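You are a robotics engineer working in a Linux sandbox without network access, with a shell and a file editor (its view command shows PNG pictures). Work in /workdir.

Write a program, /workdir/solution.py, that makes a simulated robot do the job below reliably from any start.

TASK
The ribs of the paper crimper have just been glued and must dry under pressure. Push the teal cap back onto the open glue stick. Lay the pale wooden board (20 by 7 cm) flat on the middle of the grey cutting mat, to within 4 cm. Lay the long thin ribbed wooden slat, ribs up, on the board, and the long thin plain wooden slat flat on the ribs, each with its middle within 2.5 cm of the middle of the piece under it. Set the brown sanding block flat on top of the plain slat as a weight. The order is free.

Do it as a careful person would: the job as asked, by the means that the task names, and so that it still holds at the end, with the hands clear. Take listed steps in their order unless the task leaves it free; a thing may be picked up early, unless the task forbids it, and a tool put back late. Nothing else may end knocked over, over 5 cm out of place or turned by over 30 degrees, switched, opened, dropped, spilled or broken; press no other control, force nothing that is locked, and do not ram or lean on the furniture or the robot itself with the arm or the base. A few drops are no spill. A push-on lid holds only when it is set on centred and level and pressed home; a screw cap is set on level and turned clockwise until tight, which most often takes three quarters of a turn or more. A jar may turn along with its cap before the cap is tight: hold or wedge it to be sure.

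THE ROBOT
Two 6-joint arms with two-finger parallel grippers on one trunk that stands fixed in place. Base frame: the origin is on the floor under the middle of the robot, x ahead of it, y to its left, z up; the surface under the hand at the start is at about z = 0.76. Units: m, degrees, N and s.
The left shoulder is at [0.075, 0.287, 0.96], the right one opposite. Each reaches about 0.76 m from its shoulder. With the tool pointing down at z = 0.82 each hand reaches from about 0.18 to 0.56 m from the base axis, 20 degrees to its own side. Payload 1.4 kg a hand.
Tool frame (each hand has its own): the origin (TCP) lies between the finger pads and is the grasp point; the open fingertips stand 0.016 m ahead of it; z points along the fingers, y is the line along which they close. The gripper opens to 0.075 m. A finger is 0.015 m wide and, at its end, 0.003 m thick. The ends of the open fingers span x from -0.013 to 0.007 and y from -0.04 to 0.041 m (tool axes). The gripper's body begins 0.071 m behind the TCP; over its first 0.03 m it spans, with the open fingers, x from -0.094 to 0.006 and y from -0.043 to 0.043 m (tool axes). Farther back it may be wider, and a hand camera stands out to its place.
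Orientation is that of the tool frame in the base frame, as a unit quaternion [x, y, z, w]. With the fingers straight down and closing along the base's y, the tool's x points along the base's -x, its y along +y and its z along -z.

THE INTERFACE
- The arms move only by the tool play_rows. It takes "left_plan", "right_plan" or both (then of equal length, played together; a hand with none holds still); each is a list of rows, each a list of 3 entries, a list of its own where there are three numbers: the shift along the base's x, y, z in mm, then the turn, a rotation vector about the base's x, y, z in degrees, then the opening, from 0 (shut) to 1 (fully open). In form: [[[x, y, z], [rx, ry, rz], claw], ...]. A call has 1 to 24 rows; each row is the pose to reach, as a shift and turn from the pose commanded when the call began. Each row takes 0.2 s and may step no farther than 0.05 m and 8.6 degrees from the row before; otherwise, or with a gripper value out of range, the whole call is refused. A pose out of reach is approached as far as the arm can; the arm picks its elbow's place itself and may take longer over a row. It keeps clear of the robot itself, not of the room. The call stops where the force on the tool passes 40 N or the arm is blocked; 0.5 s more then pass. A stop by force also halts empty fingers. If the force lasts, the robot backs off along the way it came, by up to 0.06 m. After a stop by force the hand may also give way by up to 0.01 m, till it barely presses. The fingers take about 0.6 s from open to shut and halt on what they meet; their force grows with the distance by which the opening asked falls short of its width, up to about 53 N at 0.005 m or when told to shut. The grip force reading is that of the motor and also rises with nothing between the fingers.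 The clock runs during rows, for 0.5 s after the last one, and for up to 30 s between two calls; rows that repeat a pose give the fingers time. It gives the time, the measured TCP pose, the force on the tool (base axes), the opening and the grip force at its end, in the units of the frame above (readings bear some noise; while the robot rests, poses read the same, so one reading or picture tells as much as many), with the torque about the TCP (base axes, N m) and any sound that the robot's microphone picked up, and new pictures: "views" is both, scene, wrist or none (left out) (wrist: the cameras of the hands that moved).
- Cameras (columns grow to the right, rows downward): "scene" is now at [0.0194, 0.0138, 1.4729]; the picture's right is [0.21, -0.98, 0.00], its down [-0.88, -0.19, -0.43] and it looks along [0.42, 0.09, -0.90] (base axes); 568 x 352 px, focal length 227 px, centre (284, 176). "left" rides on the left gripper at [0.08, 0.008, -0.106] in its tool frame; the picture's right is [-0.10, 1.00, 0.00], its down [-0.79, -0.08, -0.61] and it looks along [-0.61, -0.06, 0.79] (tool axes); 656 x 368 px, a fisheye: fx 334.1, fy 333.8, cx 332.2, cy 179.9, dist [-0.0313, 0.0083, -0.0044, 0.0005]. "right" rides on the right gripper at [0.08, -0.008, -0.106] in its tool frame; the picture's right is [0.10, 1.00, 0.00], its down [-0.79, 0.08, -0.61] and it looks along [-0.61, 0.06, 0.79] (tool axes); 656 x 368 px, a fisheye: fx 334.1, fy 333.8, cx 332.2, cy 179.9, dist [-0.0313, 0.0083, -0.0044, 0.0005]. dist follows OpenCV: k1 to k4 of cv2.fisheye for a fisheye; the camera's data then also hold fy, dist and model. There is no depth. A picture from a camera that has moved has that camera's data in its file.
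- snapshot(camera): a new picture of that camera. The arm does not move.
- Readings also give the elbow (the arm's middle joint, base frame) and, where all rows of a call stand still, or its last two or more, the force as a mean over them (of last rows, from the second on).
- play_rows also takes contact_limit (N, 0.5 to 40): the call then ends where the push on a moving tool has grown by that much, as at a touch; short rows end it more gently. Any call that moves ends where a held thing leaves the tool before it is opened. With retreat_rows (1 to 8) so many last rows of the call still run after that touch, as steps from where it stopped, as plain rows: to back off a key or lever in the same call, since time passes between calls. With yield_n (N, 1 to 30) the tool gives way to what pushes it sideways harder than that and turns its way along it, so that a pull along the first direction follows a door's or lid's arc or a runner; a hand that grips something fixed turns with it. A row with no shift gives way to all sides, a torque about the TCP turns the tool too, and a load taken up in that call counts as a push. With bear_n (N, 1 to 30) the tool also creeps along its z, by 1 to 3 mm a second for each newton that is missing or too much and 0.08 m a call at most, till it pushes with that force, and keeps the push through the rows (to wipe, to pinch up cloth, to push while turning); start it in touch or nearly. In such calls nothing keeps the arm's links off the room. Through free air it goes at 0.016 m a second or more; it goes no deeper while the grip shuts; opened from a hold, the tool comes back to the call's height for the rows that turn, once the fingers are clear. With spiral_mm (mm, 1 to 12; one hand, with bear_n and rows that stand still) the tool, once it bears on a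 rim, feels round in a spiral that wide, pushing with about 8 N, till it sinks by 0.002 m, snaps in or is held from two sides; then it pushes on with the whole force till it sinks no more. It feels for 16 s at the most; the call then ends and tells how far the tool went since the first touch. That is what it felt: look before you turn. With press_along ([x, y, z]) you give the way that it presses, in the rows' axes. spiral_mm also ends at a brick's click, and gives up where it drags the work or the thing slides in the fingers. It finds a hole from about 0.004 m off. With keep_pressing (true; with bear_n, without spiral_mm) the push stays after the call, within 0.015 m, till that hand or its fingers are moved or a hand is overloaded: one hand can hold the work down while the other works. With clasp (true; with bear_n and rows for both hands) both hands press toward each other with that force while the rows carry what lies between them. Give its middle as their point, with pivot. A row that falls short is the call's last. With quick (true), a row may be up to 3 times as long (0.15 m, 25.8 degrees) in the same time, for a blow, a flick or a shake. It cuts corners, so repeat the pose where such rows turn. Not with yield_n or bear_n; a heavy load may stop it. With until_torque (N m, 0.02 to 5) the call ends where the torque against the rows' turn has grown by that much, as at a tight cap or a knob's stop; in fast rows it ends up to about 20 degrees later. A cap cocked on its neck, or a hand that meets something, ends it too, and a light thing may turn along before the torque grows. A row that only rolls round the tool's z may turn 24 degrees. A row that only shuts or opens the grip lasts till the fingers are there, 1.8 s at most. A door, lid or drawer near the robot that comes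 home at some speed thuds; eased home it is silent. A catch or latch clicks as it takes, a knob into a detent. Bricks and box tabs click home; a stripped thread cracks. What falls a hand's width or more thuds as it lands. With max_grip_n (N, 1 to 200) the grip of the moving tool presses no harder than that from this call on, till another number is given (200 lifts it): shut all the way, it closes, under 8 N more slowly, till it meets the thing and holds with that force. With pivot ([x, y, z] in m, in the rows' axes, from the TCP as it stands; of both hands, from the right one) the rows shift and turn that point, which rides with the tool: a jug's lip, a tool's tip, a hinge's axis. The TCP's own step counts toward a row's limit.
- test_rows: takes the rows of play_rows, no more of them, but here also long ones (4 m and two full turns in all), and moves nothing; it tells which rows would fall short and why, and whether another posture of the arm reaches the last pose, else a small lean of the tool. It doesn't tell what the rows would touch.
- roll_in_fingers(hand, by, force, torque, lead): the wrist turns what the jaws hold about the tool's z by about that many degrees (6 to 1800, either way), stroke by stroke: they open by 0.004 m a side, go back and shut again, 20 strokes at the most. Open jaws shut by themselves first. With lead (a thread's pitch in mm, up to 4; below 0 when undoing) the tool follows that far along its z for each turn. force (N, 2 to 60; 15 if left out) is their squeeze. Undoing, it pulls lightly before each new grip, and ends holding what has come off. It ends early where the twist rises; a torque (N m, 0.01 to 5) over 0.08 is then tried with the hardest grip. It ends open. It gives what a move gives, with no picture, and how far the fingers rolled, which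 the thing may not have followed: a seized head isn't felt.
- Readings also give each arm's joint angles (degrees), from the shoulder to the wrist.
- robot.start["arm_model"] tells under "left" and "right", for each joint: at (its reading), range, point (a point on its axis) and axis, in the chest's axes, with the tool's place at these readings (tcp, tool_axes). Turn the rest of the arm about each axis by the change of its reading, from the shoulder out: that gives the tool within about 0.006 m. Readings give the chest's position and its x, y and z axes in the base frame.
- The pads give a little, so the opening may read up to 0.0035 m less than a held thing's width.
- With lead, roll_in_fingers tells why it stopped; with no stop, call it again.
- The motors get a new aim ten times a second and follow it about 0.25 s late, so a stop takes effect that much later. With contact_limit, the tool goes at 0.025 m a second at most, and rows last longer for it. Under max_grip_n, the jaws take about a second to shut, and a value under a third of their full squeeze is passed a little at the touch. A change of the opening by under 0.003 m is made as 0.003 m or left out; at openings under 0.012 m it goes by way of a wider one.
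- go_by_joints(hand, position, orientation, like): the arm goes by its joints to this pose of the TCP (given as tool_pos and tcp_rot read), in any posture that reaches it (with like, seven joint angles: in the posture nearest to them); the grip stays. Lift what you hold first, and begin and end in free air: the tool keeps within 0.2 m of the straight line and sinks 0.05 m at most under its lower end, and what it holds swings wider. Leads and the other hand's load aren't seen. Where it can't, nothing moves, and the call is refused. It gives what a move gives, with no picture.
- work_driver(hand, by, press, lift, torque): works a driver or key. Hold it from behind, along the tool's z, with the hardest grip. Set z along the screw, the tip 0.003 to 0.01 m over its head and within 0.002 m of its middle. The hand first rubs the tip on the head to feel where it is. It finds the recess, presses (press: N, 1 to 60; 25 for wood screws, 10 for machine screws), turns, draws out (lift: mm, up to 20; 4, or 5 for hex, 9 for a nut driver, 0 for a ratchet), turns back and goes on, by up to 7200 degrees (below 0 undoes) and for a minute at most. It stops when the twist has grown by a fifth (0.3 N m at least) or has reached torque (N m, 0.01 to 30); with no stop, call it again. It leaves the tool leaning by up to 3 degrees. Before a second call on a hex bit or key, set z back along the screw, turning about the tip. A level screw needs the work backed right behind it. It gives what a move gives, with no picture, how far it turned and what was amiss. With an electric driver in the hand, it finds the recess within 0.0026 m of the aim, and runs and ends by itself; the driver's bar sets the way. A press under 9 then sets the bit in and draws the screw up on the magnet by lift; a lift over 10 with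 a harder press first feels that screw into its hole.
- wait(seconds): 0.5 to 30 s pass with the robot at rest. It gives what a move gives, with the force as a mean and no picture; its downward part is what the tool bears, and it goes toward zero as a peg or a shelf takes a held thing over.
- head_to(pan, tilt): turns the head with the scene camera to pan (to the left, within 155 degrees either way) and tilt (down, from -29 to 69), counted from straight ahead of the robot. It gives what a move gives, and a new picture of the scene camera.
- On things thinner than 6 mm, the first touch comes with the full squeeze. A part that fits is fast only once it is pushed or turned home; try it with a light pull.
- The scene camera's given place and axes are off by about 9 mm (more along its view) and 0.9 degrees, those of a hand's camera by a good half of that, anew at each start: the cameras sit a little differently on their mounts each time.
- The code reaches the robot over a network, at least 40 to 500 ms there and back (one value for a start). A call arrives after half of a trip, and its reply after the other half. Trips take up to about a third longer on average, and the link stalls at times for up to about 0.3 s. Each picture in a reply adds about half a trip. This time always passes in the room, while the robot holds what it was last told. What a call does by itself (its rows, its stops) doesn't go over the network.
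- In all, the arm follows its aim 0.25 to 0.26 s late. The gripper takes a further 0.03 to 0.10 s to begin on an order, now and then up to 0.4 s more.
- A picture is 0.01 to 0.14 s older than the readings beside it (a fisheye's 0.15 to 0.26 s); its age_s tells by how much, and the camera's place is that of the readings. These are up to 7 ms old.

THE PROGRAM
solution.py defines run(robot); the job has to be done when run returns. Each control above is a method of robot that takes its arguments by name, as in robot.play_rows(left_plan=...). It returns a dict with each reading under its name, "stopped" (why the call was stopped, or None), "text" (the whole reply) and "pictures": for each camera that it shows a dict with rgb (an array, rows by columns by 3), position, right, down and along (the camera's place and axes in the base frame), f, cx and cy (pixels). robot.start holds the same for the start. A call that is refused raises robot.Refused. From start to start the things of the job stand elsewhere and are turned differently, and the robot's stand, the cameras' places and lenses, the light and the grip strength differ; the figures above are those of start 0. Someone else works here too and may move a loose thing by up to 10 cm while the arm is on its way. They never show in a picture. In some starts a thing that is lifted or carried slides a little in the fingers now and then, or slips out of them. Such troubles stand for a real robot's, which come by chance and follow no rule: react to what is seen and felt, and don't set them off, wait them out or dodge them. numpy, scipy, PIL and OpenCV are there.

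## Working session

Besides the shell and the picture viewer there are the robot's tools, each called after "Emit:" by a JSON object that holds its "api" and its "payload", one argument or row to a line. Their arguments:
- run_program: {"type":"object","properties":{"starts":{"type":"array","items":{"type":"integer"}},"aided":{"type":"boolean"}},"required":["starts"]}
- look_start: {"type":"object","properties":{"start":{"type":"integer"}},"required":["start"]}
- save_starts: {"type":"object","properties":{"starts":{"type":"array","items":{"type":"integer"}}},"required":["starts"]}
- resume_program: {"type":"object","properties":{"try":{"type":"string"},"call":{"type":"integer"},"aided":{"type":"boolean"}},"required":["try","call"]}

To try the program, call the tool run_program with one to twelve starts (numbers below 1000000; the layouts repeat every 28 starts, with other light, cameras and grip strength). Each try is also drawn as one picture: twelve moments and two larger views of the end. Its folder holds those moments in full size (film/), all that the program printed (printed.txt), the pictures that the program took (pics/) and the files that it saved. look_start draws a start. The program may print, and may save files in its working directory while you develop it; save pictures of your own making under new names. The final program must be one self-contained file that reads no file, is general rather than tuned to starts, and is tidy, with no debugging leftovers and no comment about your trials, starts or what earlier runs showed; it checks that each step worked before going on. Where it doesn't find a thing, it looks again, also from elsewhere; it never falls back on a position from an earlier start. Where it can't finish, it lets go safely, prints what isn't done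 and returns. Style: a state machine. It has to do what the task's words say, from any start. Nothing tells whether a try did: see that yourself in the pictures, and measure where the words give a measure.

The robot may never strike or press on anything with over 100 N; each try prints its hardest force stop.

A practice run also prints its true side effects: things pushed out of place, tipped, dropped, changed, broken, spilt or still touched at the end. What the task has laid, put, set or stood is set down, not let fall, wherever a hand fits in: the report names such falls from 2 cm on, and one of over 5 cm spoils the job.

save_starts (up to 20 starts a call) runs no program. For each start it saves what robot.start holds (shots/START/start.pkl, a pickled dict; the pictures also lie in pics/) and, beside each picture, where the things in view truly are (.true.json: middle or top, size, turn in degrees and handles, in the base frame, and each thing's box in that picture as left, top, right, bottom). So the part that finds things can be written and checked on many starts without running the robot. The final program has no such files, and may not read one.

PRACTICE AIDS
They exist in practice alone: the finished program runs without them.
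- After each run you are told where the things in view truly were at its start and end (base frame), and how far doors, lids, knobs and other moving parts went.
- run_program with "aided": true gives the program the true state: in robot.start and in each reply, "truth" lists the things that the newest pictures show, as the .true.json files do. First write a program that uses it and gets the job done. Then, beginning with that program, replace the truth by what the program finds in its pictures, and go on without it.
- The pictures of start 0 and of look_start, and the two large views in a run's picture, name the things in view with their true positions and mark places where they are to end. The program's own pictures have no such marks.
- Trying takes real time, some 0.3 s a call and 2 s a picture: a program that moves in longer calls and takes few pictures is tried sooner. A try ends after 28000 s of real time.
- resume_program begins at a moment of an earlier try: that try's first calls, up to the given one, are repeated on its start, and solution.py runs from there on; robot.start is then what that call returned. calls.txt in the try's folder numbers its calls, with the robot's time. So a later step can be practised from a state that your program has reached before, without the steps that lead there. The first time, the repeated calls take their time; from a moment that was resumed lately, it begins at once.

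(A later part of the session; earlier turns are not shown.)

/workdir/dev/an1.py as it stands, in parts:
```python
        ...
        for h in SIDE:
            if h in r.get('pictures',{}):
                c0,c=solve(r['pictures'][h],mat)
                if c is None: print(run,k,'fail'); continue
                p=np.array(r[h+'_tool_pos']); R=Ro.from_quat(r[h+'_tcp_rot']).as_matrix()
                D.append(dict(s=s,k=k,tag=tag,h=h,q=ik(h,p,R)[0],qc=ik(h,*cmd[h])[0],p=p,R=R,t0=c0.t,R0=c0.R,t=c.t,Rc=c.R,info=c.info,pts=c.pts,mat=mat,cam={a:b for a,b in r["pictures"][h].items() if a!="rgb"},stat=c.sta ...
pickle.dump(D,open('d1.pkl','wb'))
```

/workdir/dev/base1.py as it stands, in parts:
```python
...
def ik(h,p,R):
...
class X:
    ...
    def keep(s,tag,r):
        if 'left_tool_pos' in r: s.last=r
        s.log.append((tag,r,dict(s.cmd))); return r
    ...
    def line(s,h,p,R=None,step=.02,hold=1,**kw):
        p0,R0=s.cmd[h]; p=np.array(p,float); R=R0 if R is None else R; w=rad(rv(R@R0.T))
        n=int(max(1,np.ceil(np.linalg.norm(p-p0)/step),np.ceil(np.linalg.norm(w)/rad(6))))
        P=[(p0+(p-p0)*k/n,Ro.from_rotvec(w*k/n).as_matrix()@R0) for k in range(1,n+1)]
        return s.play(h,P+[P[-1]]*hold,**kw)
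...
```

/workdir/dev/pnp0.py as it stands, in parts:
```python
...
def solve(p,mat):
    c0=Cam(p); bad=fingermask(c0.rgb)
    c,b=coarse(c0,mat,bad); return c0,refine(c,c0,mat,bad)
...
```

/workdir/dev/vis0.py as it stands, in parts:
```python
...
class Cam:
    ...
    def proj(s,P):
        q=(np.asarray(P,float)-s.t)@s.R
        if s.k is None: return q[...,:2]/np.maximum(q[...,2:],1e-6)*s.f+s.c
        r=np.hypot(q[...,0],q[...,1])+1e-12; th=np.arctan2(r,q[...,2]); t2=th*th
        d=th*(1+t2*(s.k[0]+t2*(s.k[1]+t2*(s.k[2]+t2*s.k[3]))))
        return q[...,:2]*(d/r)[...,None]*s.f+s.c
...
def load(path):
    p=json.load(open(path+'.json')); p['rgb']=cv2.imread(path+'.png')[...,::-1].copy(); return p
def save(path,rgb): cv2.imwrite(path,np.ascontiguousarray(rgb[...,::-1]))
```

View /tmp/m.png

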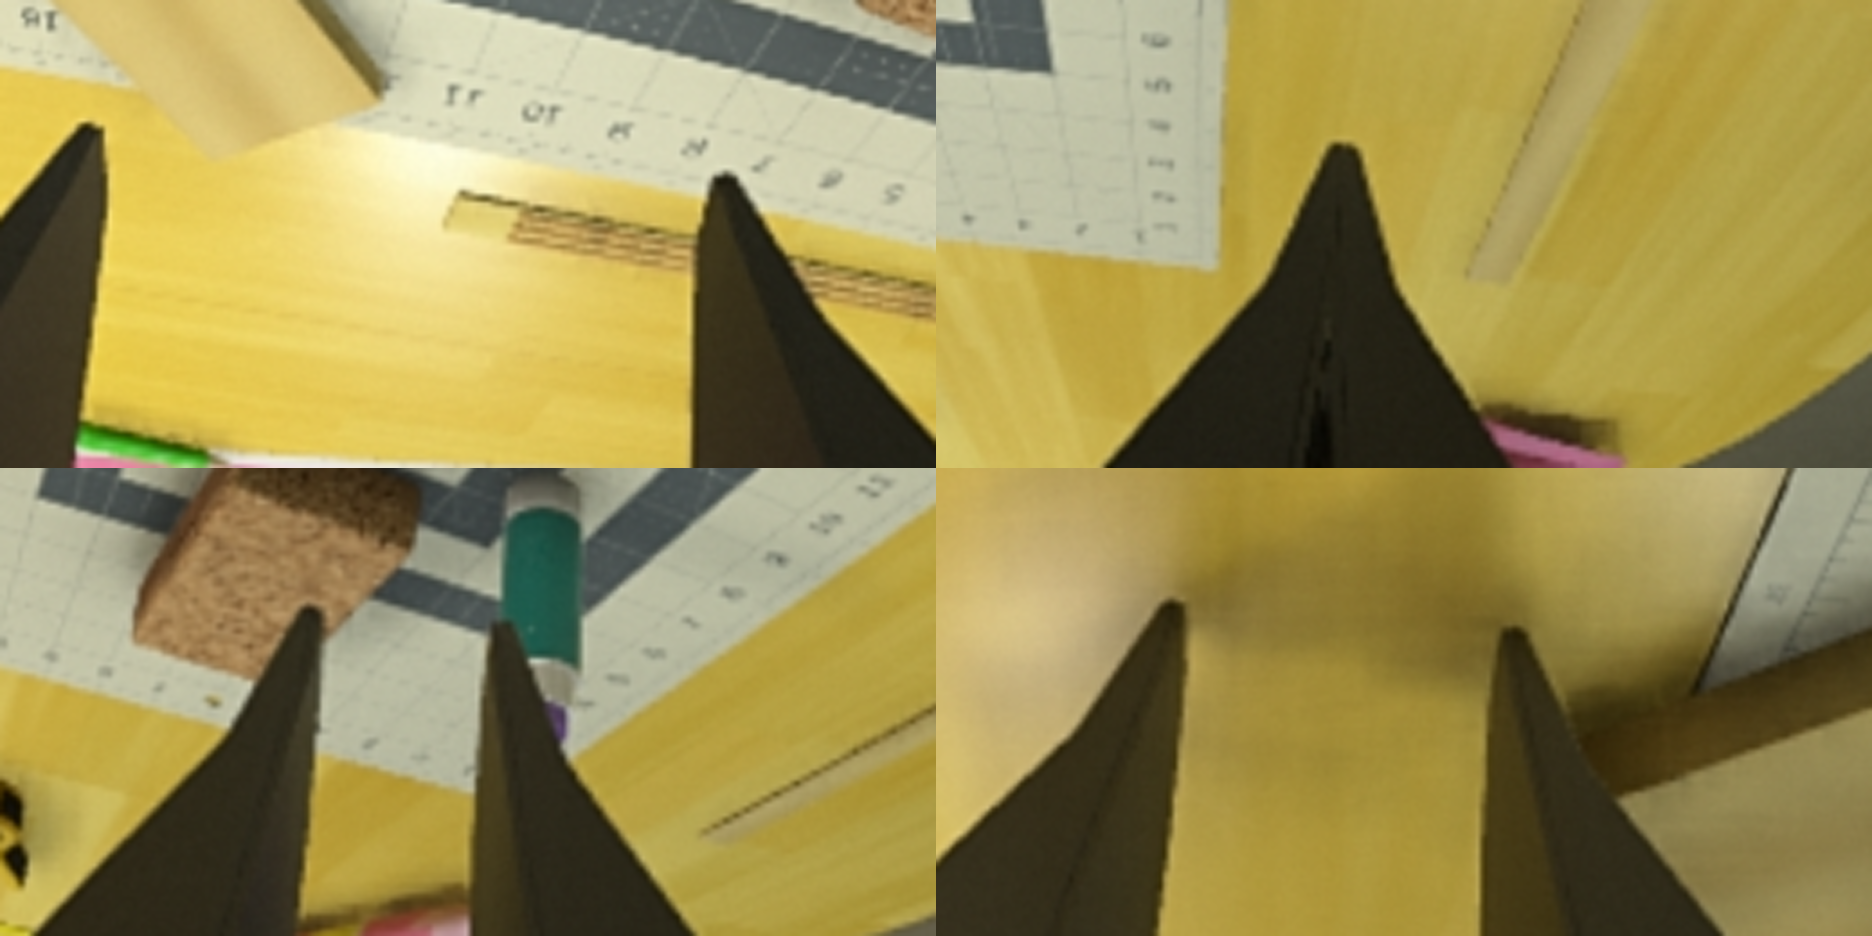

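```bash
cd /workdir/dev; cat > fing0.py <<'E'
from vis0 import *
from scipy.optimize import least_squares
from scipy.sparse import lil_matrix
SIDE={'left':1,'right':-1}
def toolcam(r,h):
    c=Cam(r['pictures'][h]); R=Ro.from_quat(r[h+'_tcp_rot']).as_matrix()
    c.t=np.array([.079,.0078*SIDE[h],-.1072]); c.R=R.T@c.R; return c
def contour(rgb):
    f=cv2.GaussianBlur(rgb.astype(np.float32),(0,0),.6).mean(2); m=(f<68).astype(np.uint8)
    m=cv2.morphologyEx(m,cv2.MORPH_OPEN,np.ones((3,3)))
    n,l=cv2.connectedComponents(m); k=np.bincount(l[340:,200:450].ravel())[1:].argmax()+1
    cs=cv2.findContours((l==k).astype(np.uint8),cv2.RETR_EXTERNAL,cv2.CHAIN_APPROX_NONE)[0]; c=max(cs,key=len)[:,0].astype(np.float32)
    gx=cv2.Sobel(f,cv2.CV_32F,1,0); gy=cv2.Sobel(f,cv2.CV_32F,0,1); i=c.astype(int)
    n=np.stack([gx[i[:,1],i[:,0]],gy[i[:,1],i[:,0]]],1); n/=np.linalg.norm(n,axis=1)[:,None]+1e-6
    s=np.arange(-3,4.01,.25); g=(c[:,None]+s[None,:,None]*n[:,None]).astype(np.float32); v=cv2.remap(f,g[...,0],g[...,1],cv2.INTER_LINEAR)
    mid=(v[:,:3].mean(1)+v[:,-3:].mean(1))/2; off=s[0]+.25*((v<mid[:,None]).sum(1)-.5)
    ok=(v[:,-3:].mean(1)>125)&(c[:,1]<265)&(c[:,0]>120)&(c[:,0]<545)
    return (c+off[:,None]*n)[ok]
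G=[]
for s in range(28):
    r=pickle.load(open(f'../shots/{s}/start.pkl','rb'))
    for h in SIDE: G.append([(toolcam(r,h),r[h+'_opening'],contour(r['pictures'][h]['rgb']))])
keys=[(s,h) for s in range(28) for h in SIDE]
for s in (9,21,7):
    L=pickle.load(open(f'../runs/004_start{s}/log.pkl','rb'))
    for h in SIDE:
        rs=[r for t,r,c in L if t=='pose' and h in r['pictures'] and r[h+'_opening']<.07]
        G[keys.index((s,h))]+=[(G[keys.index((s,h))][0][0],r[h+'_opening'],contour(r['pictures'][h]['rgb'])) for r in rs]
# vertices (x,dy,z) mm: outer far, kink, tip outer, tip inner, heel, inner far
V0=np.array([[-14,18,-38],[-4,8,-12],[7,3,14],[7,0,14],[-5,0,16],[-50,0,-20]],float)
def lines(V,c,op,m):
    import copy; c=copy.copy(c); c.t=c.t+m[:3]*1e-3; c.R=Ro.from_rotvec(np.radians(m[3:6])).as_matrix()@c.R; out=[]
    for sg in (1,-1):
        P=V*[1e-3,1e-3*sg,1e-3]+[0,sg*op/2,0]
        t=np.linspace(0,1,4)[:,None,None]; Q=c.proj(P[:-1]*(1-t)+P[1:]*t); out.append((Q[:-1].reshape(-1,2),Q[1:].reshape(-1,2)))
    return np.concatenate([o[0] for o in out]),np.concatenate([o[1] for o in out])
def dist(pts,a,b):
    d=b-a; t=np.clip(((pts[:,None]-a)*d).sum(2)/(d*d).sum(1),0,1); e=pts[:,None]-a-t[...,None]*d
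    D=np.linalg.norm(e,axis=2); k=D.argmin(1); ar=np.arange(len(pts))
    return D[ar,k]*np.sign(e[ar,k,0]*d[k,1]-e[ar,k,1]*d[k,0])
def sub(p):
    top=p[:,1].min(); k=(p[:,1]<top+105); p=p[k]; near=(p[:,1]<top+26); return np.r_[p[near],p[~near][::4]]
G=[[(c,op,sub(p)) for c,op,p in g] for g in G]
free=np.ones((6,3),bool); free[3:,1]=False
def getV(v): V=V0.copy(); V[free]+=v; return V
nv=free.sum()
def one(V,g,m): return np.r_[np.concatenate([dist(p,*lines(V,c,op,m)) for c,op,p in g]),m/[5,5,5,.5,.5,.5]]
M=np.zeros((len(G),6)); v=np.zeros(nv)
for it in range(14):
    sc=[8,6,4,3,2,1.5,1,1,.7,.7,.7,.7,.7,.7][it]; S=np.diag(np.full(nv,1/30**2)); b=-v/30**2; keep=[]
    for k,g in enumerate(G):
        r=one(getV(v),g,M[k]); w=1/(1+(r/sc)**2)**2/sc**2/3; w[-6:]=1
        Jm=np.stack([(one(getV(v),g,M[k]+e*1e-3)-r)/1e-3 for e in np.eye(6)],1); Jv=np.stack([(one(getV(v+e*1e-3),g,M[k])-r)/1e-3 for e in np.eye(nv)],1)
        bad=(abs(Jm).max(1)>50)|(abs(Jv).max(1)>50); w[bad]=0
        A=np.linalg.inv(Jm.T@(Jm*w[:,None])); B=Jv.T@(Jm*w[:,None]); gm=-Jm.T@(w*r)
        S+=Jv.T@(Jv*w[:,None])-B@A@B.T; b+=-Jv.T@(w*r)-B@A@gm; keep.append((A,B,gm,np.median(abs(r))))
    dv=np.linalg.solve(S,b)*(it>1); v+=dv
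    for k,(A,B,gm,_) in enumerate(keep): M[k]+=A@(gm-B.T@dv)
    print(it,np.median([k[3] for k in keep]).round(2),np.max([k[3] for k in keep]).round(2),end=' | ')
print(); print(getV(v).round(1)); print(M.mean(0).round(2),M.std(0).round(2),M[0::2].mean(0).round(1),M[1::2].mean(0).round(1))
for s in (9,21,7):
    for h in SIDE: print(s,h,M[keys.index((s,h))].round(1))
ims=[]
for k,j in ((keys.index((21,'right')),0),(keys.index((7,'left')),0)):
    c,op,p=G[k][j]; im=cv2.resize(c.rgb[100:270,150:520],None,fx=2.6,fy=2.6,interpolation=cv2.INTER_CUBIC)
    for a,b in zip(*lines(getV(v),c,op,M[k])): cv2.line(im,tuple(np.round((a-[150,100]+.5)*2.6-.5).astype(int).tolist()),tuple(np.round((b-[150,100]+.5)*2.6-.5).astype(int).tolist()),(255,0,0))
    ims.append(im)
save('/tmp/m.png',np.hstack(ims))
E
time python3 fing0.py
```

```text
0 7.69 20.16 | 1 5.19 19.56 | 2 3.59 19.69 | 3 1.2 24.98 | 4 0.45 24.28 | 5 0.28 23.06 | 6 0.24 22.41 | 7 0.21 22.26 | 8 0.19 22.19 | 9 0.19 22.33 | 10 0.19 22.34 | 11 0.18 22.35 | 12 0.18 22.37 | 13 0.18 22.37 | 
[[  8.3  22.9 -56.4]
 [  7.7   6.1 -14.3]
 [  7.    1.7  13. ]
 [  5.    0.   15.9]
 [ -6.6   0.   16.2]
 [-36.7   0.  -23.7]]
[-0.02 -0.3   0.01 -0.01 -0.   -0.04] [3.57 2.1  3.59 0.25 0.23 0.18] [-0.2 -0.6 -0.5 -0.1  0.  -0. ] [ 0.1  0.   0.5  0.1 -0.  -0. ]
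9 left [ 0.2 -0.3 -8.2 -0.3  0.1 -0.2]
9 right [-3.  -2.8  4.4  0.3  0.6  0.3]
21 left [-5.9 -3.2  3.  -0.2  0.4 -0.3]
21 right [ 3.9  3.4  3.2 -0.1  0.1  0. ]
7 left [ 1.9 -3.8 -8.2 -0.   0.3 -0.6]
7 right [-9.8  1.3  9.   0.1  0.   0.1]
real	0m16.858s
user	0m16.173s
sys	0m0.866s
```

View /tmp/m.png

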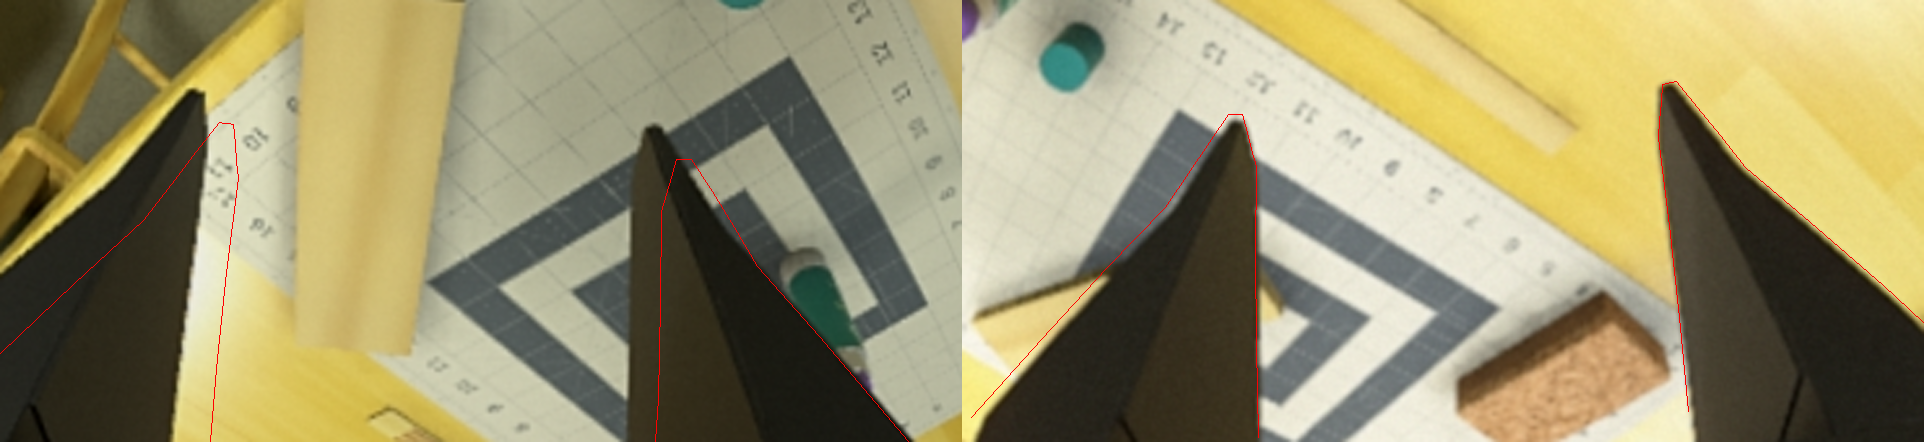

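```bash
cd /workdir/dev; python3 - <<'E'
s=open('fing0.py').read()
s=s.replace("V0=np.array([[-14,18,-38],[-4,8,-12],[7,3,14],[7,0,14],[-5,0,16],[-50,0,-20]],float)","V0=np.array([[8.3,22.9,-56.4],[7.7,6.1,-14.3],[7,1.7,13],[5,0,15.9],[-6.6,0,16.2],[-36.7,0,-23.7]],float)")
s=s.replace("for it in range(14):\n    sc=[8,6,4,3,2,1.5,1,1,.7,.7,.7,.7,.7,.7][it]","""import itertools
for k,g in enumerate(G):
    c,op,p=g[0]; p=p[::3]; best=np.zeros(6)
    for st,n in ((5,3),(2,1),(1,1)):
        C=[best+np.r_[np.array(d)*st,0,0,0] for d in itertools.product(range(-n,n+1),repeat=3)]
        best=min(C,key=lambda m:np.minimum(abs(dist(p,*lines(V0,c,op,m))),st*3).sum())
    M[k]=best
for it in range(14):
    sc=[3,2,2,1.5,1,1,1,1,.7,.7,.7,.7,.7,.7][it]""")
open('fing0.py','w').write(s)
E
time python3 fing0.py | sed 's/.*| 12/12/'
```

```text
12 0.16 1.02 | 13 0.16 1.02 | 
[[  9.3  23.5 -58.9]
 [  8.6   6.1 -15.6]
 [  8.1   1.7  11.5]
 [  6.    0.   14.3]
 [ -5.4   0.   14.7]
 [-35.1   0.  -24.4]]
[ 0.01  0.14  0.02 -0.03  0.   -0.06] [3.96 3.39 4.29 0.29 0.26 0.2 ] [ 0.2 -1.  -0.7 -0.1  0.  -0. ] [-0.2  1.3  0.7  0.  -0.  -0.1]
9 left [ 1.3 -0.2 -9.6 -0.2  0.1 -0.2]
9 right [-1.7 -2.9  2.9  0.3  0.5  0.3]
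21 left [-4.8 -3.2  1.6 -0.2  0.3 -0.3]
21 right [-0.2  8.1 -2.  -0.5  0.6 -0.2]
7 left [ 3.1 -3.9 -9.7 -0.1  0.3 -0.7]
7 right [-8.7  1.3  7.8  0.  -0.1  0.1]
real	0m22.411s
user	0m22.178s
sys	0m0.467s
```

```bash
cd /workdir/dev; cat > an4.py <<'E'
from base1 import *
import cv2
for s in (9,21,7):
  L=pickle.load(open(f'../runs/004_start{s}/log.pkl','rb'))
  for h in SIDE:
    E=[];S=[];prev=None
    for tag,r,cmd in L:
        qc=ik(h,*cmd[h])[0]; q=ik(h,np.array(r[h+'_tool_pos']),Ro.from_quat(r[h+'_tcp_rot']).as_matrix())[0]
        if prev is not None and abs(qc-prev).max()>.01 and tag in('pose','over','low','park','up'): E.append(qc-q); S.append(qc-prev)
        prev=qc
    E=np.array(E);S=np.array(S); o=[]
    for j in range(6):
        k=abs(S[:,j])>2; A=np.c_[np.ones(k.sum()),np.sign(S[k,j])]; x=np.linalg.lstsq(A,E[k,j],rcond=None)[0]
        o.append('%5.2f %+.2fs ±%.2f'%(x[0],x[1],(E[k,j]-A@x).std()))
    print(s,h[0],' | '.join(o))
L=pickle.load(open(f'../runs/004_start9/log.pkl','rb'));h='right'
for tag,r,cmd in L[22:34]:
    qc=ik(h,*cmd[h])[0]; q=ik(h,np.array(r[h+'_tool_pos']),Ro.from_quat(r[h+'_tcp_rot']).as_matrix())[0]
    print(tag,qc.round(2),(qc-q).round(2),(np.delete(r[h+'_joint angles'],2)-q).round(2),r[h+'_wrist_force'])
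E
python3 an4.py
```

```text
9 l  0.04 +0.04s ±0.27 | -0.04 +0.47s ±0.26 | -0.10 +0.31s ±0.44 | -0.08 +0.17s ±0.32 |  0.05 +0.32s ±0.17 | -0.11 +0.24s ±0.27
9 r -0.05 +0.06s ±0.23 | -0.00 +0.60s ±0.39 | -0.16 +0.41s ±0.61 |  0.14 +0.42s ±0.46 |  0.02 +0.29s ±0.09 | -0.05 +0.35s ±0.30
21 l  0.01 +0.14s ±0.17 | -0.02 +0.60s ±0.38 | -0.32 +0.34s ±0.63 |  0.16 +0.26s ±0.31 | -0.06 +0.39s ±0.09 | -0.03 +0.49s ±0.18
21 r -0.12 +0.12s ±0.25 |  0.16 +0.57s ±0.40 | -0.28 +0.33s ±0.66 |  0.18 +0.32s ±0.41 | -0.14 +0.31s ±0.13 | -0.15 +0.22s ±0.32
7 l -0.12 +0.29s ±0.24 |  0.10 +0.65s ±0.37 | -0.19 +0.41s ±0.51 |  0.10 +0.40s ±0.41 | -0.08 +0.48s ±0.14 | -0.07 +0.43s ±0.22
7 r  0.06 +0.08s ±0.24 | -0.00 +0.66s ±0.46 | -0.00 +0.40s ±0.60 |  0.01 +0.18s ±0.38 | -0.01 +0.40s ±0.13 |  0.04 +0.34s ±0.26
over [  5.24  40.72  69.06  46.29  71.35 -35.77] [ 0.14  0.21  0.73 -1.17 -0.24  0.14] [ 0.01 -0.01  0.08 -0.06  0.01  0.01] [-5.6, 0.0, -1.0]
low [  5.24  46.32  80.47  29.28  71.35 -35.77] [ 0.04  0.74  0.69 -0.76 -0.26  0.08] [-0.   -0.08  0.12 -0.04 -0.01  0.06] [0.4, 0.5, 2.1]
down [  5.24  46.89  80.92  28.26  71.35 -35.77] [ 0.02  0.85  0.47 -0.67 -0.29  0.03] [-0.01  0.07 -0.15  0.07 -0.04  0.01] [0.3, 0.0, 2.3]
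down [  5.24  47.47  81.34  27.26  71.35 -35.77] [-0.    0.78  0.47 -0.57 -0.27  0.05] [-0.04  0.01 -0.06  0.07 -0.02  0.02] [-0.3, -0.3, 1.0]
down [  5.24  48.08  81.72  26.27  71.35 -35.77] [ 0.08  0.55  0.65 -0.65 -0.3   0.  ] [-0.06 -0.03 -0.07 -0.01 -0.05 -0.02] [-1.6, -1.4, 2.6]
down [  5.24  48.7   82.07  25.29  71.35 -35.77] [ 0.08  0.55  0.54 -0.55 -0.3   0.  ] [ 0.04  0.05 -0.13  0.06 -0.05 -0.02] [-1.7, 0.1, 0.8]
down [  5.24  49.35  82.38  24.33  71.35 -35.77] [ 0.06  0.68  0.57 -0.7  -0.31 -0.02] [ 0.02  0.03 -0.01 -0.04 -0.06 -0.05] [-0.7, -0.7, 1.5]
down [  5.24  50.02  82.66  23.39  71.35 -35.77] [ 0.07  0.67  0.51 -0.63 -0.31 -0.01] [ 0.03 -0.05  0.05 -0.11 -0.06 -0.03] [-0.2, -0.3, 1.5]
down [  5.24  50.7   82.91  22.46  71.35 -35.77] [ 0.09  0.82  0.24 -0.37 -0.29 -0.12] [-0.05  0.02 -0.07  0.07 -0.04 -0.15] [0.1, 0.8, 1.9]
down [  5.24  51.4   83.13  21.54  71.35 -35.77] [ 0.02  1.41  0.42 -1.19 -0.15  0.05] [-0.01  0.01 -0.1   0.07  0.1   0.13] [-2.8, -0.5, 4.4]
down [  5.24  52.12  83.31  20.64  71.35 -35.77] [ 0.08  2.07  0.62 -2.06 -0.17 -0.04] [ 0.04  0.04 -0.08  0.    0.08  0.03] [-4.8, -0.4, 7.4]
up [  5.24  40.72  69.06  46.29  71.35 -35.77] [ 0.22 -1.04 -0.51  0.54 -0.15 -0.03] [-0.02  0.04 -0.06  0.15  0.   -0.06] [0.6, -0.1, -2.1]
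```

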